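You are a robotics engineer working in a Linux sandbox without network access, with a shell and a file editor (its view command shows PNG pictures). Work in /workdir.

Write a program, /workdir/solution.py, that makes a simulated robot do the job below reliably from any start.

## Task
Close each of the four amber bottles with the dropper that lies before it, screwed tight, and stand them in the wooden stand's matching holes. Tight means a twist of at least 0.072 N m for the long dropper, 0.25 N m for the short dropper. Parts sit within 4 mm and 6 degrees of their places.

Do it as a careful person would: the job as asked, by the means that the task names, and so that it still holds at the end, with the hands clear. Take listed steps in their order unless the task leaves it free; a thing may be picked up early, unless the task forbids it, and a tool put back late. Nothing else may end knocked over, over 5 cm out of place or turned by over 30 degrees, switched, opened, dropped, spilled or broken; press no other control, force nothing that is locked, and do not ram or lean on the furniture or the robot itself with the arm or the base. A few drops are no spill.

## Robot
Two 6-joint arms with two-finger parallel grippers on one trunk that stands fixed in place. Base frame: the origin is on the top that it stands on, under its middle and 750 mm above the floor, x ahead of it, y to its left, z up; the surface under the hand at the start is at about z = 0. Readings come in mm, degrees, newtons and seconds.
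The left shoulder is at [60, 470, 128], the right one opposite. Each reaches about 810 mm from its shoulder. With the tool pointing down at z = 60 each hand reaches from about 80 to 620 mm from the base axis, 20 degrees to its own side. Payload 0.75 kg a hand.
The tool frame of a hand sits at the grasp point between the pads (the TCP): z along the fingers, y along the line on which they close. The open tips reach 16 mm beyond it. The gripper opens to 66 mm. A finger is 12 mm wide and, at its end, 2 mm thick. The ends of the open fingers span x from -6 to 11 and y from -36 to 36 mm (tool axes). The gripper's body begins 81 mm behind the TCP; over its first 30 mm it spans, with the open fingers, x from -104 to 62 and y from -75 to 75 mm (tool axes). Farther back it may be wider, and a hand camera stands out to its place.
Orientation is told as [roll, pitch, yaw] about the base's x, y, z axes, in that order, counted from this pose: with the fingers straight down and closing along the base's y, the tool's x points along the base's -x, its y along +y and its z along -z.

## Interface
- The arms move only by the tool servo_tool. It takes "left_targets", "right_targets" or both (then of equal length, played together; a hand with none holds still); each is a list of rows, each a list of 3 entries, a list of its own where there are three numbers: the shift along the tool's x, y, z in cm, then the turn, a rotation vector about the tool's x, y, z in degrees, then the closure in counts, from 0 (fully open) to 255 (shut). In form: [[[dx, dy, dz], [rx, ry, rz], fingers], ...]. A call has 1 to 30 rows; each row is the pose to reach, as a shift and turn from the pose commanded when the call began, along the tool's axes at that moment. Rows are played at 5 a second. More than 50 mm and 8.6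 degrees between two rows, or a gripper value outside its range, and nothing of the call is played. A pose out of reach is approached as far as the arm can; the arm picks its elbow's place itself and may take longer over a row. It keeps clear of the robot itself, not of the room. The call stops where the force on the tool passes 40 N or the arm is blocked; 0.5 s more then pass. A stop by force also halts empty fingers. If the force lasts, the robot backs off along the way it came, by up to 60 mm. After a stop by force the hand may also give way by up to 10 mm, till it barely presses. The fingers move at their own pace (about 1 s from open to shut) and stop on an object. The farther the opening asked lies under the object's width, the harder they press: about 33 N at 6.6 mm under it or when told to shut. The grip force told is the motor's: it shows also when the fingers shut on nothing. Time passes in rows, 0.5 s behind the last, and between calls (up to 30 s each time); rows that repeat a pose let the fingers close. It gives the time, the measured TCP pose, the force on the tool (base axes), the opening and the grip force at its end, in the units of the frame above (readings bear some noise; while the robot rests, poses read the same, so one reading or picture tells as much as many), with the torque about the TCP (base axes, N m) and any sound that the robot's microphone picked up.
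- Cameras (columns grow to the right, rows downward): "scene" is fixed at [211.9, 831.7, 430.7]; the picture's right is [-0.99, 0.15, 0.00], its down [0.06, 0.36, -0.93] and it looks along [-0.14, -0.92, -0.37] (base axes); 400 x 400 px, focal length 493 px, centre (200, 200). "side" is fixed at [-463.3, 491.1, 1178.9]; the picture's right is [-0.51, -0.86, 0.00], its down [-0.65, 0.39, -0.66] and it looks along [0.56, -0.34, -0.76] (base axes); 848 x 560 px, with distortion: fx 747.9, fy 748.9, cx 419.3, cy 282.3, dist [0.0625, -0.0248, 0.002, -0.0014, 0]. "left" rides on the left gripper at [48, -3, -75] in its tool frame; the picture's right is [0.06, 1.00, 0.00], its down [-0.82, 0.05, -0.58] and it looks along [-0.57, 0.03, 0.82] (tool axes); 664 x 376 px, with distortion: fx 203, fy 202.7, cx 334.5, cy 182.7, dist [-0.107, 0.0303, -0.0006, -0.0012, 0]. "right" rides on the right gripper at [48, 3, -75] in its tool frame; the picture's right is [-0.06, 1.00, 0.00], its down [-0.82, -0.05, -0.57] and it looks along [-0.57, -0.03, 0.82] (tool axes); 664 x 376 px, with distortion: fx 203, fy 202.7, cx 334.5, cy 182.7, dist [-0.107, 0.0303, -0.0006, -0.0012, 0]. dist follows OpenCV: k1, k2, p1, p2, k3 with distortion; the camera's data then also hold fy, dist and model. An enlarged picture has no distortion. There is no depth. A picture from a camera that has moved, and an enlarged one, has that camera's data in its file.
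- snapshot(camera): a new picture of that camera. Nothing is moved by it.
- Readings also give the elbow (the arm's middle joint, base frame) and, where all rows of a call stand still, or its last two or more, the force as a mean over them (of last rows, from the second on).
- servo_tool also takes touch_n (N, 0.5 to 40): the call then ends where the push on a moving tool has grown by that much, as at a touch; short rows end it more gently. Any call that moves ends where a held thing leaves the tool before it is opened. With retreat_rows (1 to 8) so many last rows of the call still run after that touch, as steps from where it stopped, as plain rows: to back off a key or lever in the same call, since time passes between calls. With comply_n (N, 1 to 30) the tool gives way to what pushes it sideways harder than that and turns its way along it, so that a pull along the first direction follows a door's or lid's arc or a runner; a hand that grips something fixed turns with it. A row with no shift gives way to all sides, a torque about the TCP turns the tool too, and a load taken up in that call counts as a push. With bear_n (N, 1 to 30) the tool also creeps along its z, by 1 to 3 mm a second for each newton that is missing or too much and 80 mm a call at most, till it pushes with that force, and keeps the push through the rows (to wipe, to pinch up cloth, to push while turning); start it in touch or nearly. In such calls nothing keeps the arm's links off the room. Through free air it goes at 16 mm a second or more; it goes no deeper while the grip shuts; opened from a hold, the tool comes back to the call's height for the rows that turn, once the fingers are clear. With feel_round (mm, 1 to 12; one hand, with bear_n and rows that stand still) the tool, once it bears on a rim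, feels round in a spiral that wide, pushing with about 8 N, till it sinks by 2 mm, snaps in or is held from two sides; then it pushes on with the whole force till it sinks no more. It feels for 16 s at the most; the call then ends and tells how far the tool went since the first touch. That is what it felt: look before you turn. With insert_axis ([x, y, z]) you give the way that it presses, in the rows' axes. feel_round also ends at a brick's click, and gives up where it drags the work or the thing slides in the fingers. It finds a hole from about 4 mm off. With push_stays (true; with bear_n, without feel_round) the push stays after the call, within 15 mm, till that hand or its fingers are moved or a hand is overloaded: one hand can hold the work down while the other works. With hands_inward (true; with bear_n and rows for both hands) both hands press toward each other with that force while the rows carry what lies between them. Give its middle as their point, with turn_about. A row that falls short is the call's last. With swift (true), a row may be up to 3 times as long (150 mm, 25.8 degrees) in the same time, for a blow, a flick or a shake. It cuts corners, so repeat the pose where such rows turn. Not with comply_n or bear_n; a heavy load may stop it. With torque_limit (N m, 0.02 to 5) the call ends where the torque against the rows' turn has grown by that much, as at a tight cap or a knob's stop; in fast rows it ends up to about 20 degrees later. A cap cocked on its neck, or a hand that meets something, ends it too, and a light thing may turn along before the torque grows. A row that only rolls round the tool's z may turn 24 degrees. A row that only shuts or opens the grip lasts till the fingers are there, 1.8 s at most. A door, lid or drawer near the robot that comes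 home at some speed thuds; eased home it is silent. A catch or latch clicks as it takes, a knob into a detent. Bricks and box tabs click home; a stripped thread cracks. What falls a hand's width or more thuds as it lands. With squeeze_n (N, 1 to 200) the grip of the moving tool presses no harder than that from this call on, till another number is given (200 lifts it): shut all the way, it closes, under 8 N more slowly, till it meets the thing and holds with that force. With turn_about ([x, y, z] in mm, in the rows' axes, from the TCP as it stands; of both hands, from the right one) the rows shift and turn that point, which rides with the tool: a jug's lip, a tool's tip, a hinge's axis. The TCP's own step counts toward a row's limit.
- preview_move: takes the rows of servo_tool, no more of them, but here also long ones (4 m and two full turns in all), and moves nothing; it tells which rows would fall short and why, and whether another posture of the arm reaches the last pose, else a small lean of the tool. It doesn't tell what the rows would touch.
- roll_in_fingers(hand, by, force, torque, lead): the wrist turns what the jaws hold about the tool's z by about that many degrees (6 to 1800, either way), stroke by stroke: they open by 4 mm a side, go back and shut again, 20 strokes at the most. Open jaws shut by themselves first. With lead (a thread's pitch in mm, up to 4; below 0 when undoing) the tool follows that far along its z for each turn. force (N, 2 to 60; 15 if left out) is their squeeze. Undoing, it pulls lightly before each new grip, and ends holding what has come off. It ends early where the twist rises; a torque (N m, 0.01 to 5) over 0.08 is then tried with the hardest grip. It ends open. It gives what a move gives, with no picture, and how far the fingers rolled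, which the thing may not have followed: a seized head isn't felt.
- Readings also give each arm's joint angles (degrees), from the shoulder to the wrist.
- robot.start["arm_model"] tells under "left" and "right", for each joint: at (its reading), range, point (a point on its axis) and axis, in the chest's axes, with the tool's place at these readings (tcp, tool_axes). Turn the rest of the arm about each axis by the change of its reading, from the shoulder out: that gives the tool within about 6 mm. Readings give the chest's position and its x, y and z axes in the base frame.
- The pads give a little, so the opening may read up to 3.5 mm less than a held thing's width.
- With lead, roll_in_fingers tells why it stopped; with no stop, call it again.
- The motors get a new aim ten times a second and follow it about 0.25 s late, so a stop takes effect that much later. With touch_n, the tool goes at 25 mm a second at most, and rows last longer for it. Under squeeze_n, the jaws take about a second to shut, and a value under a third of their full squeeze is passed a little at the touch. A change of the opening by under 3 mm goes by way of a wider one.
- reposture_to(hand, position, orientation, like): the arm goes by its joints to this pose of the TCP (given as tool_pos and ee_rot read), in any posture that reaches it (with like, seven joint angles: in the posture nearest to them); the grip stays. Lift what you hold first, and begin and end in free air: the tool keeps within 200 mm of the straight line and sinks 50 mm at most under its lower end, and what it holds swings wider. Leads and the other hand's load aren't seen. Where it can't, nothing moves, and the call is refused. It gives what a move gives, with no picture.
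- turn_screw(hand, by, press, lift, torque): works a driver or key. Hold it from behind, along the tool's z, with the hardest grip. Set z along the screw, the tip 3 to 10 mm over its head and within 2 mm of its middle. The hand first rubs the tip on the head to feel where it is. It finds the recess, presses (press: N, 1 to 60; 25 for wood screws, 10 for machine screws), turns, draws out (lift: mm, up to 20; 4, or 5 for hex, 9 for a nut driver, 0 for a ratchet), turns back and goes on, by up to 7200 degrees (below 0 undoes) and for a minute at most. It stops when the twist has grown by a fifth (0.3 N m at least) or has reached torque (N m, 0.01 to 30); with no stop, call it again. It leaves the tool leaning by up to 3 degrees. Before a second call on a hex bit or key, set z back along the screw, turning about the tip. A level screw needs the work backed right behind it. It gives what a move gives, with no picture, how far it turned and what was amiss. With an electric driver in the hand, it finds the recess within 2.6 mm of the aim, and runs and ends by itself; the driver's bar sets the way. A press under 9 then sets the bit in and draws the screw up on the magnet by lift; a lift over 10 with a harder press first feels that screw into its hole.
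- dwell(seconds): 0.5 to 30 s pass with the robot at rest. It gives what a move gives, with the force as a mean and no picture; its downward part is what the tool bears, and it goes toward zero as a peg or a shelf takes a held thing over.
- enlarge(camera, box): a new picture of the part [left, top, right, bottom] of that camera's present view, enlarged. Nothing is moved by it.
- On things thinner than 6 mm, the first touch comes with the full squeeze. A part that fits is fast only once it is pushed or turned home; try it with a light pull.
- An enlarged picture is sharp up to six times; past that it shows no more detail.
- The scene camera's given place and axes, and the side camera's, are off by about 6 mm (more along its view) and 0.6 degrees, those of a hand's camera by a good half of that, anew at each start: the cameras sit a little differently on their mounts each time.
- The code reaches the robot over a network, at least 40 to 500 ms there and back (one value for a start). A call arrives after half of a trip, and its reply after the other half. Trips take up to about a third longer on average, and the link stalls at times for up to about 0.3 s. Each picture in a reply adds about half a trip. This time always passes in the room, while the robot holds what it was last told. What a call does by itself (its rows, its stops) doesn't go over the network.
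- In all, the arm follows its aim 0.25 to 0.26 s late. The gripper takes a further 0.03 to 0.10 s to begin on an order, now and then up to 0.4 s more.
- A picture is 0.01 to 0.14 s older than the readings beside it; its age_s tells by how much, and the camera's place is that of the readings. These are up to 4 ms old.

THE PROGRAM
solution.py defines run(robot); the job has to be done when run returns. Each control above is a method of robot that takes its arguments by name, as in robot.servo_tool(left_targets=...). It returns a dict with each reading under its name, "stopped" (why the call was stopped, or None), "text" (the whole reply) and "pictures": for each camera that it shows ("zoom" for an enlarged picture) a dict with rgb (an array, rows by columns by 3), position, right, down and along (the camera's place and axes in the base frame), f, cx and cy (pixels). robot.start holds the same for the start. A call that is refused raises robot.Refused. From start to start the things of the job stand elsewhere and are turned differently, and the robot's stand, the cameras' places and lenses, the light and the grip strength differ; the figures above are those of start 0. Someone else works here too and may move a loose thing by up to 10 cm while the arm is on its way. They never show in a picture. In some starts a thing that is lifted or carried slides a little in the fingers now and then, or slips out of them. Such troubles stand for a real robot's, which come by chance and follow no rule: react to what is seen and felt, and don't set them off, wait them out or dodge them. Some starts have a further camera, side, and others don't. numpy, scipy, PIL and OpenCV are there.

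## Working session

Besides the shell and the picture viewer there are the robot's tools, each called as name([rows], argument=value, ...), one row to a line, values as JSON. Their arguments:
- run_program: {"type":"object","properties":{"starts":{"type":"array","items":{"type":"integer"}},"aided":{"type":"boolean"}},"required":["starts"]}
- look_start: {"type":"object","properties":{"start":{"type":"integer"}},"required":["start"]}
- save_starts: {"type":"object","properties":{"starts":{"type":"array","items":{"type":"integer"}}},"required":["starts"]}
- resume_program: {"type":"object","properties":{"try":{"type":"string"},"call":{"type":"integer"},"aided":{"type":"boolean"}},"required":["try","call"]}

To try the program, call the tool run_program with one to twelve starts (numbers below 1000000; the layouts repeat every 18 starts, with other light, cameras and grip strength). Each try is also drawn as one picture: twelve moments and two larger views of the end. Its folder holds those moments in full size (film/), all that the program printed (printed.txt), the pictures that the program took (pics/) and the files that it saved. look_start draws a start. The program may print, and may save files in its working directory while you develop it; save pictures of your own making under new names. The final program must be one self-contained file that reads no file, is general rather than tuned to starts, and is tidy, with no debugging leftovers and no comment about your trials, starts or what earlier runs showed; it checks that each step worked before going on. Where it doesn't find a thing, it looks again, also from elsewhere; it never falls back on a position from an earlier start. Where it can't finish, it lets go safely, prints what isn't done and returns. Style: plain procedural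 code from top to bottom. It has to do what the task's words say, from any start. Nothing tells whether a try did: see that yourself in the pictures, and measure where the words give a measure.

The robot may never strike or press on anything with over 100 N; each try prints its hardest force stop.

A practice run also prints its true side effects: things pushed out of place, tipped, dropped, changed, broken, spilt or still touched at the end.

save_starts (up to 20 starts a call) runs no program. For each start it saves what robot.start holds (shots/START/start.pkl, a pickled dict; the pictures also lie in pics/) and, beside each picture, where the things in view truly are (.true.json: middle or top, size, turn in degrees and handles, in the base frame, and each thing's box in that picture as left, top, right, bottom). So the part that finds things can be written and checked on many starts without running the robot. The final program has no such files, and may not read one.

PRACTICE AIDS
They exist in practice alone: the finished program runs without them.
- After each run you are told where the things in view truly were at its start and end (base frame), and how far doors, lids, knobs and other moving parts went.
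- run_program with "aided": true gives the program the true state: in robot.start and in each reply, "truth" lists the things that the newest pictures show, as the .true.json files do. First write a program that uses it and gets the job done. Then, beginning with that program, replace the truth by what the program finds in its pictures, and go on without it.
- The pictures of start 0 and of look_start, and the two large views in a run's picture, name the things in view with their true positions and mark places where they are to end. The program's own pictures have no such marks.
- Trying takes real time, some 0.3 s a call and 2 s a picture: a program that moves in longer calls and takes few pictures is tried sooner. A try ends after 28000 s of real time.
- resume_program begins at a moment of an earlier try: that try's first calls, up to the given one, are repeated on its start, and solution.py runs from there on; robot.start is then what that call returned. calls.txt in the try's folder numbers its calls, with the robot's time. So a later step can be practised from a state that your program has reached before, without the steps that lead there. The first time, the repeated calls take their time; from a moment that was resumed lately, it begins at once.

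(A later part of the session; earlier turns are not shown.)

run_program(starts=[417,237,309,40,49,30,62,35,214,324], aided=true)

```text
start 417: the program ran to its end; ended at 1577 s after 822 calls; force stops 0; side effects: none; picture: runs/024_start417/film.png
truly, at the start (base frame, mm): large dropper bottle middle [279.0, 344.0, 56.0], turned 165.0 degrees; slim dropper bottle middle [272.0, 188.0, 29.0], turned 80.0 degrees; squat dropper bottle middle [272.0, 111.0, 28.0], turned 48.0 degrees; squat dropper bottle middle [228.0, -56.0, 28.0], turned -111.0 degrees; long dropper middle [221.0, 271.0, 8.0], turned -101.0 degrees; short dropper middle [366.0, 243.0, 10.0], turned -104.0 degrees; short dropper middle [235.0, 110.0, 10.0], turned -115.0 degrees; short dropper middle [284.0, -100.0, 10.0], turned -130.0 degrees; deodorant cap middle [509.0, 8.0, 100.0], turned -94.0 degrees; roll-on deodorant middle [509.0, 8.0, 57.0], turned -94.0 degrees; perfume cap middle [513.0, 184.0, 159.0], turned -82.0 degrees; perfume bottle middle [513.0, 184.0, 111.0], turned -82.0 degrees; organiser lid middle [543.0, 168.0, 121.0], turned to -0.0 degrees (shut 0.0, open 67.0); swivel mirror middle [596.0, 169.0, 239.0], turned to 124.1 degrees (shut 0.0, open 180.0); organiser top drawer middle [546.0, 169.0, 80.0], slid to 0.0 (shut 0.0, open 140.0); organiser bottom drawer middle [545.0, 169.0, 23.0], slid to 0.0 (shut 0.0, open 140.0)
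truly, at the end (base frame, mm): large dropper bottle middle [401.0, -283.0, 62.0], turned 133.0 degrees; slim dropper bottle middle [402.0, -335.0, 35.0], turned 67.0 degrees; squat dropper bottle middle [402.0, -385.0, 34.0], turned 47.0 degrees; squat dropper bottle middle [401.0, -436.0, 34.0], turned -97.0 degrees; long dropper middle [401.0, -283.0, 79.0], turned -57.0 degrees; short dropper middle [402.0, -335.0, 52.0], turned -59.0 degrees; short dropper middle [402.0, -385.0, 52.0], turned -54.0 degrees; short dropper middle [401.0, -436.0, 51.0], turned 138.0 degrees; glass stirring rod middle [265.0, -500.0, 3.0], turned -82.0 degrees; wooden bottle stand middle [401.0, -359.0, 12.0], turned -90.0 degrees; small beaker middle [400.0, -550.0, 34.0], turned -60.0 degrees; oil pump middle [561.0, -520.0, 183.0], slid to -0.0 (shut 0.0, open 15.0); perfume cap middle [513.0, 184.0, 159.0], turned -82.0 degrees; perfume bottle middle [513.0, 184.0, 111.0], turned -82.0 degrees; jojoba pump bottle middle [575.0, -520.0, 80.0], turned -90.0 degrees; organiser lid middle [543.0, 168.0, 121.0], turned to -0.0 degrees (shut 0.0, open 67.0)
truly, parts that move: organiser lid turns from 0 (shut) to 67 (open) degrees: -0 at the start, -0 to -0 on the way, -0 at the end; swivel mirror turns from 0 (shut) to 180 (open) degrees: 124.1 at the start, 124.1 to 124.1 on the way, 124.1 at the end; organiser top drawer slides from 0 (shut) to 140 (open) mm: 0 at the start, 0 to 0 on the way, 0 at the end; organiser bottom drawer slides from 0 (shut) to 140 (open) mm: 0 at the start, 0 to 0 on the way, 0 at the end; oil pump slides from 0 (shut) to 15 (open) mm: -0 at the start, -0 to -0 on the way, -0 at the end
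Trouble: the squat bottle is not where it was.

start 237: the program ran to its end; ended at 611 s after 355 calls; force stops 0; side effects: none; picture: runs/024_start237/film.png
truly, at the start (base frame, mm): large dropper bottle middle [279.0, 344.0, 56.0], turned 165.0 degrees; slim dropper bottle middle [272.0, 188.0, 29.0], turned 80.0 degrees; squat dropper bottle middle [272.0, 111.0, 28.0], turned 48.0 degrees; squat dropper bottle middle [228.0, -56.0, 28.0], turned -111.0 degrees; long dropper middle [221.0, 271.0, 8.0], turned -101.0 degrees; short dropper middle [366.0, 243.0, 10.0], turned -104.0 degrees; short dropper middle [235.0, 110.0, 10.0], turned -115.0 degrees; short dropper middle [284.0, -100.0, 10.0], turned -130.0 degrees; perfume cap middle [513.0, 184.0, 159.0], turned -82.0 degrees; deodorant cap middle [509.0, 8.0, 100.0], turned -94.0 degrees; perfume bottle middle [513.0, 184.0, 111.0], turned -82.0 degrees; organiser lid middle [543.0, 168.0, 121.0], turned to -0.0 degrees (shut 0.0, open 67.0); roll-on deodorant middle [509.0, 8.0, 57.0], turned -94.0 degrees; swivel mirror middle [596.0, 169.0, 239.0], turned to 124.1 degrees (shut 0.0, open 180.0); organiser top drawer middle [546.0, 169.0, 80.0], slid to 0.0 (shut 0.0, open 140.0); make-up organiser middle [555.0, 168.0, 129.0], turned -90.0 degrees
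truly, at the end (base frame, mm): large dropper bottle middle [400.0, -284.0, 62.0], turned 133.0 degrees; slim dropper bottle middle [288.0, 0.0, 29.0], turned 70.0 degrees; squat dropper bottle middle [272.0, 111.0, 28.0], turned 49.0 degrees; squat dropper bottle middle [228.0, -56.0, 28.0], turned -111.0 degrees; long dropper middle [190.0, 24.0, 8.0], turned -74.0 degrees; short dropper middle [366.0, 243.0, 10.0], turned -104.0 degrees; short dropper middle [400.0, -284.0, 106.0], turned -50.0 degrees; short dropper middle [284.0, -100.0, 10.0], turned -130.0 degrees; glass stirring rod middle [265.0, -500.0, 3.0], turned -82.0 degrees; wooden bottle stand middle [400.0, -359.0, 12.0], turned -90.0 degrees; small beaker middle [400.0, -550.0, 34.0], turned -60.0 degrees; oil pump middle [561.0, -520.0, 183.0], slid to -0.0 (shut 0.0, open 15.0); perfume cap middle [513.0, 184.0, 159.0], turned -82.0 degrees; perfume bottle middle [513.0, 184.0, 111.0], turned -82.0 degrees; jojoba pump bottle middle [575.0, -520.0, 80.0], turned -90.0 degrees; organiser lid middle [543.0, 168.0, 121.0], turned to -0.0 degrees (shut 0.0, open 67.0)
truly, parts that move: organiser lid turns from 0 (shut) to 67 (open) degrees: -0 at the start, -0 to -0 on the way, -0 at the end; swivel mirror turns from 0 (shut) to 180 (open) degrees: 124.1 at the start, 124.1 to 124.1 on the way, 124.1 at the end; organiser top drawer slides from 0 (shut) to 140 (open) mm: 0 at the start, 0 to 0 on the way, 0 at the end; organiser bottom drawer slides from 0 (shut) to 140 (open) mm: 0 at the start, 0 to 0 on the way, 0 at the end; oil pump slides from 0 (shut) to 15 (open) mm: -0 at the start, -0 to -0 on the way, -0 at the end
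Trouble: the stem has met the lip.
Trouble: the stem has met the lip.
Trouble: the stem has met the lip.
Trouble: the stem has met the lip.
Trouble: the stem has met the lip.
Not done: the slim bottle is not closed and in its hole.
Trouble: the left hand lost the slim bottle.

start 309: the program ran to its end; ended at 618 s after 404 calls; force stops 1, the hardest at 40 N; side effects: none; picture: runs/024_start309/film.png
truly, at the start (base frame, mm): large dropper bottle middle [279.0, 344.0, 56.0], turned 165.0 degrees; slim dropper bottle middle [272.0, 188.0, 29.0], turned 80.0 degrees; squat dropper bottle middle [272.0, 111.0, 28.0], turned 48.0 degrees; squat dropper bottle middle [228.0, -56.0, 28.0], turned -111.0 degrees; long dropper middle [221.0, 271.0, 8.0], turned -101.0 degrees; short dropper middle [366.0, 243.0, 10.0], turned -104.0 degrees; short dropper middle [235.0, 110.0, 10.0], turned -115.0 degrees; short dropper middle [284.0, -100.0, 10.0], turned -130.0 degrees; perfume cap middle [513.0, 184.0, 159.0], turned -82.0 degrees; perfume bottle middle [513.0, 184.0, 111.0], turned -82.0 degrees; deodorant cap middle [509.0, 8.0, 100.0], turned -94.0 degrees; organiser lid middle [543.0, 168.0, 121.0], turned to -0.0 degrees (shut 0.0, open 67.0); roll-on deodorant middle [509.0, 8.0, 57.0], turned -94.0 degrees; swivel mirror middle [596.0, 169.0, 239.0], turned to 124.1 degrees (shut 0.0, open 180.0); organiser top drawer middle [546.0, 169.0, 80.0], slid to 0.0 (shut 0.0, open 140.0); make-up organiser middle [555.0, 168.0, 129.0], turned -90.0 degrees
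truly, at the end (base frame, mm): large dropper bottle middle [399.0, -286.0, 62.0], turned 131.0 degrees; slim dropper bottle middle [289.0, 0.0, 29.0], turned 68.0 degrees; squat dropper bottle middle [272.0, 111.0, 28.0], turned 48.0 degrees; squat dropper bottle middle [228.0, -56.0, 28.0], turned -111.0 degrees; long dropper middle [192.0, 19.0, 8.0], turned -88.0 degrees; short dropper middle [366.0, 243.0, 10.0], turned -104.0 degrees; short dropper middle [399.0, -286.0, 106.0], turned -37.0 degrees; short dropper middle [284.0, -100.0, 10.0], turned -130.0 degrees; glass stirring rod middle [265.0, -500.0, 3.0], turned -82.0 degrees; wooden bottle stand middle [400.0, -360.0, 12.0], turned -90.0 degrees; small beaker middle [400.0, -550.0, 34.0], turned -60.0 degrees; oil pump middle [561.0, -520.0, 183.0], slid to -0.0 (shut 0.0, open 15.0); perfume cap middle [513.0, 184.0, 159.0], turned -82.0 degrees; perfume bottle middle [513.0, 184.0, 111.0], turned -82.0 degrees; jojoba pump bottle middle [575.0, -520.0, 80.0], turned -90.0 degrees; organiser lid middle [543.0, 168.0, 121.0], turned to -0.0 degrees (shut 0.0, open 67.0)
truly, parts that move: organiser lid turns from 0 (shut) to 67 (open) degrees: -0 at the start, -0 to -0 on the way, -0 at the end; swivel mirror turns from 0 (shut) to 180 (open) degrees: 124.1 at the start, 124.1 to 124.1 on the way, 124.1 at the end; organiser top drawer slides from 0 (shut) to 140 (open) mm: 0 at the start, 0 to 0 on the way, 0 at the end; organiser bottom drawer slides from 0 (shut) to 140 (open) mm: 0 at the start, 0 to 0 on the way, 0 at the end; oil pump slides from 0 (shut) to 15 (open) mm: -0 at the start, -0 to -0 on the way, -0 at the end
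Trouble: the short dropper leans too far in the fingers.
Trouble: the short dropper leans too far in the fingers.
Trouble: the short dropper leans too far in the fingers.
Trouble: the short dropper leans too far in the fingers.
Trouble: the short dropper leans too far in the fingers.
Not done: the slim bottle is not closed and in its hole.
Trouble: the right arm was stopped.

start 40: the program ran to its end; ended at 398 s after 245 calls; force stops 1, the hardest at 41 N; side effects: bottle large is still touched; picture: runs/024_start40/film.png
truly, at the start (base frame, mm): large dropper bottle middle [179.0, 351.0, 56.0], turned 41.0 degrees; slim dropper bottle middle [189.0, 127.0, 29.0], turned -69.0 degrees; squat dropper bottle middle [203.0, -61.0, 28.0], turned -29.0 degrees; squat dropper bottle middle [293.0, -106.0, 28.0], turned -40.0 degrees; long dropper middle [134.0, 300.0, 8.0], turned -135.0 degrees; short dropper middle [281.0, 212.0, 10.0], turned -112.0 degrees; short dropper middle [270.0, 108.0, 10.0], turned -113.0 degrees; short dropper middle [376.0, -92.0, 10.0], turned -87.0 degrees; perfume cap middle [463.0, 184.0, 159.0], turned -82.0 degrees; deodorant cap middle [459.0, 8.0, 100.0], turned -94.0 degrees; perfume bottle middle [463.0, 184.0, 111.0], turned -82.0 degrees; organiser lid middle [493.0, 168.0, 121.0], turned to -0.0 degrees (shut 0.0, open 67.0); roll-on deodorant middle [459.0, 8.0, 57.0], turned -94.0 degrees; swivel mirror middle [546.0, 169.0, 239.0], turned to 124.1 degrees (shut 0.0, open 180.0); organiser top drawer middle [496.0, 169.0, 80.0], slid to 0.0 (shut 0.0, open 140.0); make-up organiser middle [505.0, 168.0, 129.0], turned -90.0 degrees
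truly, at the end (base frame, mm): large dropper bottle middle [249.0, 398.0, 221.0], turned 66.0 degrees; slim dropper bottle middle [189.0, 127.0, 29.0], turned -69.0 degrees; squat dropper bottle middle [203.0, -61.0, 28.0], turned -29.0 degrees; squat dropper bottle middle [293.0, -106.0, 28.0], turned -40.0 degrees; long dropper middle [276.0, -3.0, 8.0], turned -88.0 degrees; short dropper middle [281.0, 212.0, 10.0], turned -112.0 degrees; short dropper middle [270.0, 108.0, 10.0], turned -113.0 degrees; short dropper middle [376.0, -92.0, 10.0], turned -87.0 degrees; wooden bottle stand middle [350.0, -360.0, 12.0], turned -90.0 degrees; glass stirring rod middle [215.0, -500.0, 3.0], turned -82.0 degrees; small beaker middle [350.0, -550.0, 34.0], turned -60.0 degrees; oil pump middle [511.0, -520.0, 183.0], slid to -0.0 (shut 0.0, open 15.0); perfume cap middle [463.0, 184.0, 159.0], turned -82.0 degrees; perfume bottle middle [463.0, 184.0, 111.0], turned -82.0 degrees; organiser lid middle [493.0, 168.0, 121.0], turned to -0.0 degrees (shut 0.0, open 67.0); jojoba pump bottle middle [525.0, -520.0, 80.0], turned -90.0 degrees
truly, parts that move: organiser lid turns from 0 (shut) to 67 (open) degrees: -0 at the start, -0 to -0 on the way, -0 at the end; swivel mirror turns from 0 (shut) to 180 (open) degrees: 124.1 at the start, 124.1 to 124.1 on the way, 124.1 at the end; organiser top drawer slides from 0 (shut) to 140 (open) mm: 0 at the start, 0 to 0 on the way, 0 at the end; oil pump slides from 0 (shut) to 15 (open) mm: -0 at the start, -0 to -0 on the way, -0 at the end; organiser bottom drawer slides from 0 (shut) to 140 (open) mm: 0 at the start, 0 to 0 on the way, 0 at the end
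Trouble: forced.
Trouble: forced.
Trouble: forced.
Trouble: forced.
Trouble: forced.
Not done: the large bottle is not closed and in its hole.
Trouble: the right arm was stopped.
Trouble: the left arm was held up on its way.

start 49: the program ran to its end; ended at 391 s after 228 calls; force stops 0; side effects: none; picture: runs/024_start49/film.png
truly, at the start (base frame, mm): large dropper bottle middle [185.0, 246.0, 56.0], turned 177.0 degrees; slim dropper bottle middle [352.0, 447.0, 29.0], turned 161.0 degrees; squat dropper bottle middle [304.0, -90.0, 28.0], turned 112.0 degrees; squat dropper bottle middle [412.0, -29.0, 28.0], turned -124.0 degrees; long dropper middle [248.0, 365.0, 8.0], turned -82.0 degrees; short dropper middle [285.0, 256.0, 10.0], turned -156.0 degrees; short dropper middle [197.0, 55.0, 10.0], turned -82.0 degrees; short dropper middle [332.0, 30.0, 10.0], turned -89.0 degrees; perfume cap middle [513.0, 234.0, 159.0], turned -82.0 degrees; deodorant cap middle [509.0, 58.0, 100.0], turned -94.0 degrees; perfume bottle middle [513.0, 234.0, 111.0], turned -82.0 degrees; organiser lid middle [543.0, 218.0, 121.0], turned to -0.0 degrees (shut 0.0, open 67.0); roll-on deodorant middle [509.0, 58.0, 57.0], turned -94.0 degrees; swivel mirror middle [596.0, 219.0, 239.0], turned to 124.1 degrees (shut 0.0, open 180.0); organiser top drawer middle [546.0, 219.0, 80.0], slid to 0.0 (shut 0.0, open 140.0); make-up organiser middle [555.0, 218.0, 129.0], turned -90.0 degrees
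truly, at the end (base frame, mm): large dropper bottle middle [185.0, 246.0, 56.0], turned 177.0 degrees; slim dropper bottle middle [252.0, 3.0, 29.0], turned 126.0 degrees; squat dropper bottle middle [304.0, -90.0, 28.0], turned 112.0 degrees; squat dropper bottle middle [412.0, -29.0, 28.0], turned -124.0 degrees; long dropper middle [248.0, 365.0, 8.0], turned -82.0 degrees; short dropper middle [187.0, -37.0, 11.0], turned -91.0 degrees; short dropper middle [197.0, 55.0, 10.0], turned -82.0 degrees; short dropper middle [332.0, 30.0, 10.0], turned -89.0 degrees; glass stirring rod middle [265.0, -450.0, 3.0], turned -82.0 degrees; small beaker middle [400.0, -500.0, 34.0], turned -60.0 degrees; wooden bottle stand middle [400.0, -310.0, 12.0], turned -90.0 degrees; oil pump middle [561.0, -470.0, 183.0], slid to -0.0 (shut 0.0, open 15.0); perfume cap middle [513.0, 234.0, 159.0], turned -82.0 degrees; perfume bottle middle [513.0, 234.0, 111.0], turned -82.0 degrees; organiser lid middle [543.0, 218.0, 121.0], turned to -0.0 degrees (shut 0.0, open 67.0); jojoba pump bottle middle [575.0, -470.0, 80.0], turned -90.0 degrees
truly, parts that move: organiser lid turns from 0 (shut) to 67 (open) degrees: -0 at the start, -0 to -0 on the way, -0 at the end; swivel mirror turns from 0 (shut) to 180 (open) degrees: 124.1 at the start, 124.1 to 124.1 on the way, 124.1 at the end; organiser top drawer slides from 0 (shut) to 140 (open) mm: 0 at the start, 0 to 0 on the way, 0 at the end; oil pump slides from 0 (shut) to 15 (open) mm: -0 at the start, -0 to -0 on the way, -0 at the end; organiser bottom drawer slides from 0 (shut) to 140 (open) mm: 0 at the start, 0 to 0 on the way, 0 at the end
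Trouble: forced.
Trouble: forced.
Trouble: forced.
Trouble: forced.
Trouble: forced.
Not done: the slim bottle is not closed and in its hole.

start 30: the program ran to its end; ended at 171 s after 110 calls; force stops 0; side effects: none; picture: runs/024_start30/film.png
truly, at the start (base frame, mm): large dropper bottle middle [212.0, 327.0, 56.0], turned -178.0 degrees; slim dropper bottle middle [179.0, 419.0, 29.0], turned 70.0 degrees; squat dropper bottle middle [216.0, 228.0, 28.0], turned -150.0 degrees; squat dropper bottle middle [145.0, 50.0, 28.0], turned 175.0 degrees; long dropper middle [285.0, 408.0, 8.0], turned -96.0 degrees; short dropper middle [290.0, 330.0, 10.0], turned -121.0 degrees; short dropper middle [292.0, 208.0, 10.0], turned -111.0 degrees; short dropper middle [246.0, 38.0, 10.0], turned -73.0 degrees; oil pump middle [512.0, -420.0, 183.0], slid to -0.0 (shut 0.0, open 15.0); perfume cap middle [463.0, 284.0, 159.0], turned -82.0 degrees; small beaker middle [350.0, -450.0, 34.0], turned -60.0 degrees; jojoba pump bottle middle [525.0, -420.0, 80.0], turned -90.0 degrees; perfume bottle middle [463.0, 284.0, 111.0], turned -82.0 degrees; swivel mirror middle [546.0, 269.0, 239.0], turned to 124.1 degrees (shut 0.0, open 180.0); organiser lid middle [493.0, 268.0, 121.0], turned to -0.0 degrees (shut 0.0, open 67.0); small funnel middle [448.0, -553.0, 25.0], turned -50.0 degrees
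truly, at the end (base frame, mm): large dropper bottle middle [212.0, 327.0, 56.0], turned -178.0 degrees; slim dropper bottle middle [179.0, 419.0, 29.0], turned 70.0 degrees; squat dropper bottle middle [216.0, 228.0, 28.0], turned -150.0 degrees; squat dropper bottle middle [145.0, 50.0, 28.0], turned 175.0 degrees; long dropper middle [285.0, 408.0, 8.0], turned -96.0 degrees; short dropper middle [290.0, 330.0, 10.0], turned -121.0 degrees; short dropper middle [292.0, 208.0, 10.0], turned -111.0 degrees; short dropper middle [246.0, 38.0, 10.0], turned -73.0 degrees; small beaker middle [350.0, -450.0, 34.0], turned -60.0 degrees; glass stirring rod middle [215.0, -400.0, 3.0], turned -82.0 degrees; perfume cap middle [463.0, 284.0, 159.0], turned -82.0 degrees; oil pump middle [512.0, -420.0, 183.0], slid to -0.0 (shut 0.0, open 15.0); perfume bottle middle [463.0, 284.0, 111.0], turned -82.0 degrees; wooden bottle stand middle [350.0, -260.0, 12.0], turned -90.0 degrees; organiser lid middle [493.0, 268.0, 121.0], turned to -0.0 degrees (shut 0.0, open 67.0); swivel mirror middle [546.0, 269.0, 239.0], turned to 124.1 degrees (shut 0.0, open 180.0)
truly, parts that move: oil pump slides from 0 (shut) to 15 (open) mm: -0 at the start, -0 to -0 on the way, -0 at the end; swivel mirror turns from 0 (shut) to 180 (open) degrees: 124.1 at the start, 124.1 to 124.1 on the way, 124.1 at the end; organiser lid turns from 0 (shut) to 67 (open) degrees: -0 at the start, -0 to -0 on the way, -0 at the end; organiser top drawer slides from 0 (shut) to 140 (open) mm: 0 at the start, 0 to 0 on the way, 0 at the end; organiser bottom drawer slides from 0 (shut) to 140 (open) mm: 0 at the start, 0 to 0 on the way, 0 at the end

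start 62: the program ran to its end; ended at 230 s after 116 calls; force stops 0; side effects: none; picture: runs/024_start62/film.png
truly, at the start (base frame, mm): large dropper bottle middle [255.0, 432.0, 56.0], turned 7.0 degrees; slim dropper bottle middle [65.0, 278.0, 29.0], turned 47.0 degrees; squat dropper bottle middle [83.0, 54.0, 28.0], turned -139.0 degrees; squat dropper bottle middle [119.0, -148.0, 28.0], turned -115.0 degrees; long dropper middle [228.0, 318.0, 8.0], turned -73.0 degrees; short dropper middle [214.0, 158.0, 10.0], turned -85.0 degrees; short dropper middle [171.0, 61.0, 10.0], turned -90.0 degrees; short dropper middle [136.0, -94.0, 10.0], turned -133.0 degrees; oil pump middle [462.0, -520.0, 183.0], slid to -0.0 (shut 0.0, open 15.0); jojoba pump bottle middle [475.0, -520.0, 80.0], turned -90.0 degrees; small beaker middle [300.0, -550.0, 34.0], turned -60.0 degrees; wooden bottle stand middle [300.0, -360.0, 12.0], turned -90.0 degrees; small funnel middle [398.0, -653.0, 25.0], turned -50.0 degrees; perfume cap middle [413.0, 184.0, 159.0], turned -82.0 degrees; large beaker middle [490.0, -685.0, 48.0], turned 110.0 degrees; perfume bottle middle [413.0, 184.0, 111.0], turned -82.0 degrees
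truly, at the end (base frame, mm): large dropper bottle middle [255.0, 432.0, 56.0], turned 7.0 degrees; slim dropper bottle middle [65.0, 278.0, 29.0], turned 47.0 degrees; squat dropper bottle middle [83.0, 54.0, 28.0], turned -139.0 degrees; squat dropper bottle middle [119.0, -148.0, 28.0], turned -115.0 degrees; long dropper middle [228.0, 318.0, 8.0], turned -73.0 degrees; short dropper middle [214.0, 158.0, 10.0], turned -85.0 degrees; short dropper middle [171.0, 61.0, 10.0], turned -90.0 degrees; short dropper middle [136.0, -94.0, 10.0], turned -133.0 degrees; oil pump middle [462.0, -520.0, 183.0], slid to -0.0 (shut 0.0, open 15.0); wooden bottle stand middle [300.0, -360.0, 12.0], turned -90.0 degrees; small beaker middle [300.0, -550.0, 34.0], turned -60.0 degrees; perfume cap middle [413.0, 184.0, 159.0], turned -82.0 degrees; glass stirring rod middle [165.0, -500.0, 3.0], turned -82.0 degrees; perfume bottle middle [413.0, 184.0, 111.0], turned -82.0 degrees; jojoba pump bottle middle [475.0, -520.0, 80.0], turned -90.0 degrees; organiser lid middle [443.0, 168.0, 121.0], turned to -0.0 degrees (shut 0.0, open 67.0)
truly, parts that move: oil pump slides from 0 (shut) to 15 (open) mm: -0 at the start, -0 to -0 on the way, -0 at the end; organiser lid turns from 0 (shut) to 67 (open) degrees: -0 at the start, -0 to -0 on the way, -0 at the end; swivel mirror turns from 0 (shut) to 180 (open) degrees: 124.1 at the start, 124.1 to 124.1 on the way, 124.1 at the end; organiser top drawer slides from 0 (shut) to 140 (open) mm: 0 at the start, 0 to 0 on the way, 0 at the end

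start 35: the program ran to its end; ended at 224 s after 113 calls; force stops 0; side effects: none; picture: runs/024_start35/film.png
truly, at the start (base frame, mm): large dropper bottle middle [421.0, 425.0, 56.0], turned -7.0 degrees; slim dropper bottle middle [207.0, 220.0, 29.0], turned -132.0 degrees; squat dropper bottle middle [88.0, -46.0, 28.0], turned 63.0 degrees; squat dropper bottle middle [311.0, -41.0, 28.0], turned -4.0 degrees; long dropper middle [298.0, 366.0, 8.0], turned -112.0 degrees; short dropper middle [307.0, 201.0, 10.0], turned -132.0 degrees; short dropper middle [161.0, 55.0, 10.0], turned -82.0 degrees; short dropper middle [262.0, 36.0, 10.0], turned -134.0 degrees; deodorant cap middle [459.0, 8.0, 100.0], turned -94.0 degrees; perfume cap middle [463.0, 184.0, 159.0], turned -82.0 degrees; roll-on deodorant middle [459.0, 8.0, 57.0], turned -94.0 degrees; perfume bottle middle [463.0, 184.0, 111.0], turned -82.0 degrees; swivel mirror middle [546.0, 169.0, 239.0], turned to 124.1 degrees (shut 0.0, open 180.0); organiser lid middle [493.0, 168.0, 121.0], turned to -0.0 degrees (shut 0.0, open 67.0); organiser top drawer middle [496.0, 169.0, 80.0], slid to 0.0 (shut 0.0, open 140.0); make-up organiser middle [505.0, 168.0, 129.0], turned -90.0 degrees
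truly, at the end (base frame, mm): large dropper bottle middle [421.0, 425.0, 56.0], turned -7.0 degrees; slim dropper bottle middle [207.0, 220.0, 29.0], turned -132.0 degrees; squat dropper bottle middle [88.0, -46.0, 28.0], turned 63.0 degrees; squat dropper bottle middle [311.0, -41.0, 28.0], turned -4.0 degrees; long dropper middle [298.0, 366.0, 8.0], turned -112.0 degrees; short dropper middle [307.0, 201.0, 10.0], turned -132.0 degrees; short dropper middle [161.0, 55.0, 10.0], turned -82.0 degrees; short dropper middle [262.0, 36.0, 10.0], turned -134.0 degrees; wooden bottle stand middle [350.0, -360.0, 12.0], turned -90.0 degrees; glass stirring rod middle [215.0, -500.0, 3.0], turned -82.0 degrees; small beaker middle [350.0, -550.0, 34.0], turned -60.0 degrees; oil pump middle [511.0, -520.0, 183.0], slid to -0.0 (shut 0.0, open 15.0); perfume cap middle [463.0, 184.0, 159.0], turned -82.0 degrees; perfume bottle middle [463.0, 184.0, 111.0], turned -82.0 degrees; jojoba pump bottle middle [525.0, -520.0, 80.0], turned -90.0 degrees; organiser lid middle [493.0, 168.0, 121.0], turned to -0.0 degrees (shut 0.0, open 67.0)
truly, parts that move: swivel mirror turns from 0 (shut) to 180 (open) degrees: 124.1 at the start, 124.1 to 124.1 on the way, 124.1 at the end; organiser lid turns from 0 (shut) to 67 (open) degrees: -0 at the start, -0 to -0 on the way, -0 at the end; organiser top drawer slides from 0 (shut) to 140 (open) mm: 0 at the start, 0 to 0 on the way, 0 at the end; oil pump slides from 0 (shut) to 15 (open) mm: -0 at the start, -0 to -0 on the way, -0 at the end; organiser bottom drawer slides from 0 (shut) to 140 (open) mm: 0 at the start, 0 to 0 on the way, 0 at the end

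start 214: the program ran to its end; ended at 208 s after 116 calls; force stops 0; side effects: none; picture: runs/024_start214/film.png
truly, at the start (base frame, mm): large dropper bottle middle [198.0, 280.0, 56.0], turned -141.0 degrees; slim dropper bottle middle [297.0, 55.0, 29.0], turned -173.0 degrees; squat dropper bottle middle [303.0, -120.0, 28.0], turned -140.0 degrees; squat dropper bottle middle [110.0, 38.0, 28.0], turned 25.0 degrees; long dropper middle [235.0, 379.0, 8.0], turned -74.0 degrees; short dropper middle [392.0, 241.0, 10.0], turned -128.0 degrees; short dropper middle [198.0, 48.0, 10.0], turned -86.0 degrees; short dropper middle [250.0, -22.0, 10.0], turned -74.0 degrees; deodorant cap middle [509.0, 58.0, 100.0], turned -94.0 degrees; perfume cap middle [513.0, 234.0, 159.0], turned -82.0 degrees; roll-on deodorant middle [509.0, 58.0, 57.0], turned -94.0 degrees; perfume bottle middle [513.0, 234.0, 111.0], turned -82.0 degrees; organiser lid middle [543.0, 218.0, 121.0], turned to -0.0 degrees (shut 0.0, open 67.0); swivel mirror middle [596.0, 219.0, 239.0], turned to 124.1 degrees (shut 0.0, open 180.0); wooden bottle stand middle [400.0, -310.0, 12.0], turned -90.0 degrees; organiser top drawer middle [546.0, 219.0, 80.0], slid to 0.0 (shut 0.0, open 140.0)
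truly, at the end (base frame, mm): large dropper bottle middle [198.0, 280.0, 56.0], turned -141.0 degrees; slim dropper bottle middle [297.0, 55.0, 29.0], turned -173.0 degrees; squat dropper bottle middle [303.0, -120.0, 28.0], turned -140.0 degrees; squat dropper bottle middle [110.0, 38.0, 28.0], turned 25.0 degrees; long dropper middle [235.0, 379.0, 8.0], turned -74.0 degrees; short dropper middle [392.0, 241.0, 10.0], turned -128.0 degrees; short dropper middle [198.0, 48.0, 10.0], turned -86.0 degrees; short dropper middle [250.0, -22.0, 10.0], turned -74.0 degrees; glass stirring rod middle [265.0, -450.0, 3.0], turned -82.0 degrees; small beaker middle [400.0, -500.0, 34.0], turned -60.0 degrees; wooden bottle stand middle [400.0, -310.0, 12.0], turned -90.0 degrees; perfume cap middle [513.0, 234.0, 159.0], turned -82.0 degrees; oil pump middle [561.0, -470.0, 183.0], slid to -0.0 (shut 0.0, open 15.0); perfume bottle middle [513.0, 234.0, 111.0], turned -82.0 degrees; organiser lid middle [543.0, 218.0, 121.0], turned to -0.0 degrees (shut 0.0, open 67.0); organiser top drawer middle [546.0, 219.0, 80.0], slid to 0.0 (shut 0.0, open 140.0)
truly, parts that move: organiser lid turns from 0 (shut) to 67 (open) degrees: -0 at the start, -0 to -0 on the way, -0 at the end; swivel mirror turns from 0 (shut) to 180 (open) degrees: 124.1 at the start, 124.1 to 124.1 on the way, 124.1 at the end; organiser top drawer slides from 0 (shut) to 140 (open) mm: 0 at the start, 0 to 0 on the way, 0 at the end; oil pump slides from 0 (shut) to 15 (open) mm: -0 at the start, -0 to -0 on the way, -0 at the end; organiser bottom drawer slides from 0 (shut) to 140 (open) mm: 0 at the start, 0 to 0 on the way, 0 at the end

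start 324: the program ran to its end; ended at 210 s after 113 calls; force stops 0; side effects: none; picture: runs/024_start324/film.png
truly, at the start (base frame, mm): large dropper bottle middle [65.0, 204.0, 56.0], turned -177.0 degrees; slim dropper bottle middle [284.0, 280.0, 29.0], turned -142.0 degrees; squat dropper bottle middle [217.0, 357.0, 28.0], turned -135.0 degrees; squat dropper bottle middle [132.0, 9.0, 28.0], turned 111.0 degrees; long dropper middle [172.0, 251.0, 8.0], turned -80.0 degrees; short dropper middle [193.0, 118.0, 10.0], turned -137.0 degrees; short dropper middle [294.0, 105.0, 10.0], turned -108.0 degrees; short dropper middle [183.0, -111.0, 10.0], turned -111.0 degrees; deodorant cap middle [459.0, 8.0, 100.0], turned -94.0 degrees; roll-on deodorant middle [459.0, 8.0, 57.0], turned -94.0 degrees; perfume cap middle [463.0, 184.0, 159.0], turned -82.0 degrees; perfume bottle middle [463.0, 184.0, 111.0], turned -82.0 degrees; organiser lid middle [493.0, 168.0, 121.0], turned to -0.0 degrees (shut 0.0, open 67.0); swivel mirror middle [546.0, 169.0, 239.0], turned to 124.1 degrees (shut 0.0, open 180.0); organiser top drawer middle [496.0, 169.0, 80.0], slid to 0.0 (shut 0.0, open 140.0); make-up organiser middle [505.0, 168.0, 129.0], turned -90.0 degrees
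truly, at the end (base frame, mm): large dropper bottle middle [65.0, 204.0, 56.0], turned -177.0 degrees; slim dropper bottle middle [284.0, 280.0, 29.0], turned -142.0 degrees; squat dropper bottle middle [217.0, 357.0, 28.0], turned -135.0 degrees; squat dropper bottle middle [132.0, 9.0, 28.0], turned 111.0 degrees; long dropper middle [172.0, 251.0, 8.0], turned -80.0 degrees; short dropper middle [193.0, 118.0, 10.0], turned -137.0 degrees; short dropper middle [294.0, 105.0, 10.0], turned -108.0 degrees; short dropper middle [183.0, -111.0, 10.0], turned -111.0 degrees; wooden bottle stand middle [350.0, -360.0, 12.0], turned -90.0 degrees; glass stirring rod middle [215.0, -500.0, 3.0], turned -82.0 degrees; small beaker middle [350.0, -550.0, 34.0], turned -60.0 degrees; oil pump middle [511.0, -520.0, 183.0], slid to -0.0 (shut 0.0, open 15.0); perfume cap middle [463.0, 184.0, 159.0], turned -82.0 degrees; perfume bottle middle [463.0, 184.0, 111.0], turned -82.0 degrees; jojoba pump bottle middle [525.0, -520.0, 80.0], turned -90.0 degrees; organiser lid middle [493.0, 168.0, 121.0], turned to -0.0 degrees (shut 0.0, open 67.0)
truly, parts that move: organiser lid turns from 0 (shut) to 67 (open) degrees: -0 at the start, -0 to -0 on the way, -0 at the end; swivel mirror turns from 0 (shut) to 180 (open) degrees: 124.1 at the start, 124.1 to 124.1 on the way, 124.1 at the end; organiser top drawer slides from 0 (shut) to 140 (open) mm: 0 at the start, 0 to 0 on the way, 0 at the end; oil pump slides from 0 (shut) to 15 (open) mm: -0 at the start, -0 to -0 on the way, -0 at the end
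```

```bash
cd /workdir; grep -H "odd one" runs/024*/dbg.txt | cut -c10-140; for s in 40 309 237; do echo "== $s"; tail -22 runs/024_start$s/dbg.txt | cut -c1-220; done
```

```text
start214/dbg.txt:[67 119s] odd one small [ 38.2 -37.1 -22. ]
start214/dbg.txt:[75 138s] odd one small [ 69.3 -62.9 -48.4]
start214/dbg.txt:[84 158s] odd one small [111.2 -99.8 -69.1] <slim  err [1.6 1.4 0.4] tilt 0.3/0>
start214/dbg.txt:[84 158s] odd one cap [6.8 0.5 0.1 0.1]
start214/dbg.txt:[98 180s] odd one cap [14.1  0.8  0.1  0.1]
start214/dbg.txt:[112 202s] odd one cap [19.5  1.2  0.2  0.2] <long  err [ 0.4  2.8 -0.2] tilt 87.0/85 az 14.4/16.0>
start237/dbg.txt:[67 114s] odd one small [ 43.6 -28.2 -20.6]
start237/dbg.txt:[67 114s] odd one small [ 43.6 -28.2 -20.6] <slim  err [ 2.4 -2.   0.5] tilt 0.4/0>
start237/dbg.txt:[67 114s] odd one cap [4.9 0.1 0.  0. ]
start237/dbg.txt:[67 114s] odd one cap [4.9 0.1 0.  0. ] <long  err [ 2.8 -2.8 -0.5] tilt 88.9/85 az -12.6/-11.0>
start30/dbg.txt:[66 108s] odd one small [ 72.8 -27.2 -41. ]
start30/dbg.txt:[73 122s] odd one small [124.6 -75.  -56.4]
start30/dbg.txt:[80 135s] odd one small [151.5 -97.9 -88.5] <slim  err [-0.8 -0.2 -0.2] tilt 0.0/0>
start30/dbg.txt:[80 135s] odd one cap [2.6 0.1 0.1 0.1]
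start30/dbg.txt:[93 150s] odd one cap [4.7 0.1 0.1 0.1]
start30/dbg.txt:[106 166s] odd one cap [8.2 0.2 0.2 0.2] <long  err [-0.3  0.4 -0.4] tilt 89.2/85 az -7.3/-6.0>
start309/dbg.txt:[67 106s] odd one small [ 36.  -26.  -15.8]
start309/dbg.txt:[67 106s] odd one small [ 36.  -26.  -15.8] <slim  err [ 2.2 -2.2  0.5] tilt 0.4/0>
start309/dbg.txt:[67 106s] odd one cap [6.6 0.1 0.  0.1]
start309/dbg.txt:[67 106s] odd one cap [6.6 0.1 0.  0.1] <long  err [ 2.3 -3.   0. ] tilt 88.4/85 az -12.9/-11.0>
start324/dbg.txt:[67 128s] odd one small [-52.9  47.5 -23.5]
start324/dbg.txt:[74 143s] odd one small [-83.6  95.4 -42.8]
start324/dbg.txt:[81 158s] odd one small [-120.7  129.5  -73.8] <slim  err [-1.9  0.4  0.6] tilt 0.5/0>
start324/dbg.txt:[81 158s] odd one cap [7.  0.1 0.  0.1]
start324/dbg.txt:[95 181s] odd one cap [12.5  0.1  0.1  0.1]
start324/dbg.txt:[109 204s] odd one cap [19.2  0.2  0.2  0.2] <long  err [-2.8 -0.3  0.4] tilt 87.6/85 az 7.6/10.0>
start35/dbg.txt:[67 137s] odd one small [ 45.7 -23.4 -38.6]
start35/dbg.txt:[75 159s] odd one small [ 83.3 -60.3 -71.9]
start35/dbg.txt:[83 178s] odd one small [ 126.2  -82.  -103.8] <slim  err [-2.5  0.5  0.7] tilt 0.6/0>
start35/dbg.txt:[83 178s] odd one cap [2.8 0.1 0.2 0. ]
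start35/dbg.txt:[96 197s] odd one cap [5.5 0.2 0.4 0. ]
start35/dbg.txt:[109 217s] odd one cap [10.   0.3  0.7  0.1] <long  err [-0.8  0.3 -1.1] tilt 86.7/85 az -24.4/-22.0>
start40/dbg.txt:[69 116s] odd one small [ 43.4 -17.9 -33.6]
start40/dbg.txt:[69 116s] odd one small [ 43.4 -17.9 -33.6] <slim  err [4.1 1.  0.4] tilt 0.3/0>
start40/dbg.txt:[69 116s] odd one cap [3.9 0.1 0.1 0.1]
start40/dbg.txt:[69 116s] odd one cap [3.9 0.1 0.1 0.1] <long  err [ 2.7  0.5 -0. ] tilt 86.9/85 az -47.0/-45.0>
start417/dbg.txt:[66 138s] odd one small [ 38.4 -32.7 -28.4]
start417/dbg.txt:[66 138s] odd one small [ 38.4 -32.7 -28.4] <slim  err [ 3.  -1.5  0.6] tilt 0.5/0>
start417/dbg.txt:[66 138s] odd one cap [3.1 0.1 0.  0.1]
start417/dbg.txt:[66 138s] odd one cap [3.1 0.1 0.  0.1] <long  err [ 3.2 -2.8 -0.2] tilt 88.6/85 az -12.7/-11.0>
start49/dbg.txt:[67 120s] odd one small [ 36.8 -26.2 -31.3]
start49/dbg.txt:[67 120s] odd one small [ 36.8 -26.2 -31.3] <slim  err [-0.6  0.4  0.2] tilt 0.4/0>
start49/dbg.txt:[67 120s] odd one cap [6.9 0.1 0.1 0.1]
start49/dbg.txt:[67 120s] odd one cap [6.9 0.1 0.1 0.1] <long  err [-0.9 -1.1  0.6] tilt 89.0/85 az 6.0/8.0>
start62/dbg.txt:[67 131s] odd one small [ 42.6 -26.8 -12.3]
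start62/dbg.txt:[75 152s] odd one small [ 68.9 -61.7 -44.1]
start62/dbg.txt:[83 172s] odd one small [102.1 -90.8 -59.1] <slim  err [-3.  -0.8  0.1] tilt 0.3/0>
start62/dbg.txt:[83 172s] odd one cap [8.7 0.1 0.1 0.1]
start62/dbg.txt:[97 197s] odd one cap [16.9  0.1  0.1  0.1]
start62/dbg.txt:[112 224s] odd one cap [25.8  0.2  0.2  0.2] <long  err [-2.7  1.2  1. ] tilt 88.4/85 az 15.4/17.0>
== 40
[188 290s]  stem left 0.63 1.0 [-1.5 -1.5] [-0.  -0.2  0.3] -0.04
[188 290s] line up [-0.8 -1.3  0. ] [-0.9 -1.3  0. ] [-1.2 -2.1 -2.3] 103.68 <gap 106.4 xy [-2.  0.] tilt 1/1 yaw 348>
[192 295s]  stem right 0.46 0.84 [1.  0.9] [-0.  -1.2  2.3] 0.0
[193 295s]  stem left 0.38 1.0 [-0.3 -0.2] [-0.  -0.4 -1.4] -0.42
[193 295s] line up [-1.   0.1  0. ] [-0.9  0.2 -0. ] [-1.4 -2.5 -2.3] 26.41 <gap 28.4 xy [-2.  0.] tilt 1/1 yaw 348>
[193 295s] TROUBLE forced
[200 313s] slide left cap 0.5 20.5 <long  err [8.8 4.1 0.9] tilt 84.9/85 az 0.2/2.0>
[203 318s]   T long dropper [276.0, -3.0, 13.0] -88.0 85
[205 321s]  touch [39.6 34.  26.4 21.5 21.3]
[206 322s] set down [-30.5   0.1  11.4] <long  err [8.3 3.  1.1] tilt 84.7/85 az -0.1/2.0>
[209 328s] STOP stopped in row 12 (right hand): the force on the tool passed its limit at 41 N (the readings are from after the stop); the commanded pose is now the m
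[209 328s] TROUBLE the right arm was stopped
[214 337s] travel left [-7.3 11.8 13. ] [-58.   43.5  40.4   2.5 102.1 -66.3] [-61.3  56.6   0.    0.6 123.8 -66.2]
[215 343s] TROUBLE the left arm was held up on its way
[229 363s] gripped left 42.3
[240 387s]   T large dropper bottle [148.0, 38.0, 57.0] 8.0 7
[241 389s]  touch [116.7 111.  104.6  99.2  96.4  96.4]
[242 390s] set down [1.6 0.  2.7] <large err [3.5 1.3 0.2] tilt 0.3/7>
[244 393s] ===== 1 slim
[244 393s] ===== 2 squat
[244 393s] ===== 3 squat
[245 398s] real 749.72
== 309
[345 511s]  stem left 0.64 1.0 [0.5 0.5] [ 0.  -1.7 -8.6] -2.1
[345 511s] TROUBLE the short dropper leans too far in the fingers
[350 520s] slide right slim -0.5 20.8 <slim  err [ 3.1 -1.5  2.6] tilt 1.2/2>
[350 520s] held right 0.88 [-0.3  0.1  0.4] [ 0.2  1.1 -0. ] <slim  err [ 3.1 -1.5  2.6] tilt 1.2/2> <slim  err [ 3.1 -1.2  3. ] tilt 0.3/2>
[352 522s] slide left cap 0.5 20.3 <long  err [12.7 -7.7 -3.9] tilt 0.3/9>
[356 528s]  stem right 0.62 0.94 [2.  5.4] [ 0.   0.1 -0.6] 0.0
[357 528s]  stem left 0.64 1.0 [-0.1  0. ] [ 0.  -1.7 -8.5] -2.06
[357 528s] TROUBLE the short dropper leans too far in the fingers
[364 546s] slide left cap 0.5 20.2 <long  err [  3.4  -3.1 -12.5] tilt 90.3/96 az -0.0/-1.0>
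[370 554s]   T long dropper [189.0, 21.0, 14.0] -91.0 96
[371 555s]  touch [43.  37.1 30.4 24.1 18.1 15.  15.2]
[372 557s] set down [-2.3 -1.6  2. ] <long  err [  3.6  -2.5 -12.1] tilt 89.8/95 az 0.4/0.0>
[375 563s] STOP stopped in row 14 (right hand): the force on the tool passed its limit at 40 N (the readings are from after the stop) (hand on the other arm); the com
[375 563s] TROUBLE the right arm was stopped
[380 571s] travel left [-6.3  8.1 11.3] [-64.4  38.2  53.3 -20.8 100.5 -73.9] [-65.6  33.4  42.2  -0.4 103.9 -73.8]
[389 586s] gripped left 23.2
[399 608s]   T slim dropper bottle [287.0, 1.0, 30.0] 68.0 2
[400 610s]  touch [61.3 52.4 49.4 42.8 41.2]
[401 611s] set down [ 1.  -2.9 -1.2] <slim  err [ 2.9 -2.4 -1.2] tilt 0.9/1>
[403 614s] ===== 2 squat
[403 614s] ===== 3 squat
[404 618s] real 1152.7
== 237
[289 484s] slide right slim -1.5 21.4 <slim  err [ 4.1 -0.5  1.6] tilt 1.4/1>
[289 484s] held right 0.9 [-1.1  0.2  2.1] [-0.   3.9 -0. ] <slim  err [ 4.1 -0.5  1.6] tilt 1.4/1> <slim  err [3.8 0.3 3.6] tilt 2.5/1>
[291 486s] slide left cap 2.0 20.1 <long  err [ 1.1 -4.5 -4.3] tilt 0.2/5>
[293 491s] TROUBLE the stem has met the lip
[298 500s] slide right slim -2.0 21.4 <slim  err [ 4.7 -0.4  0.6] tilt 1.4/1>
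[298 500s] held right 0.86 [-1.   0.3  2.2] [0.  3.6 0. ] <slim  err [ 4.7 -0.4  0.6] tilt 1.4/1> <slim  err [4.4 0.3 2.7] tilt 2.2/1>
[300 502s] slide left cap 1.5 20.6 <long  err [ 5.9 -7.1 -4.5] tilt 0.2/5>
[302 508s] TROUBLE the stem has met the lip
[309 525s] slide left cap 1.5 20.7 <long  err [ 5.7 -0.4 -8.2] tilt 89.8/95 az -0.0/-6.0>
[314 532s]   T long dropper [187.0, 18.0, 14.0] -96.0 95
[315 534s]  touch [38.4 31.5 26.9 21.1 16.1 15.7]
[316 535s] set down [-2.2 -3.1  5.9] <long  err [ 4.7 -0.1 -7.9] tilt 90.3/94 az 0.0/-5.0>
[317 537s]   T long dropper [190.0, 23.0, 8.0] -79.0 85
[319 542s] travel left [-10.2   3.5   4.7] [-78.5  35.3  73.5   1.4  71.  -78.9] [-65.1  33.8  42.   -0.9 104.1 -78.6]
[328 559s] TROUBLE the left hand lost the slim bottle
[340 578s] gripped left 23.2
[350 601s]   T slim dropper bottle [287.0, 2.0, 29.0] 70.0 0
[351 602s]  touch [60.3 54.3 47.9 42.6 42.3]
[352 604s] set down [ 1.5 -1.7  1.1] <slim  err [ 3.4 -1.6  1.1] tilt 0.3/0>
[354 607s] ===== 2 squat
[354 607s] ===== 3 squat
[355 611s] real 1129.57
```

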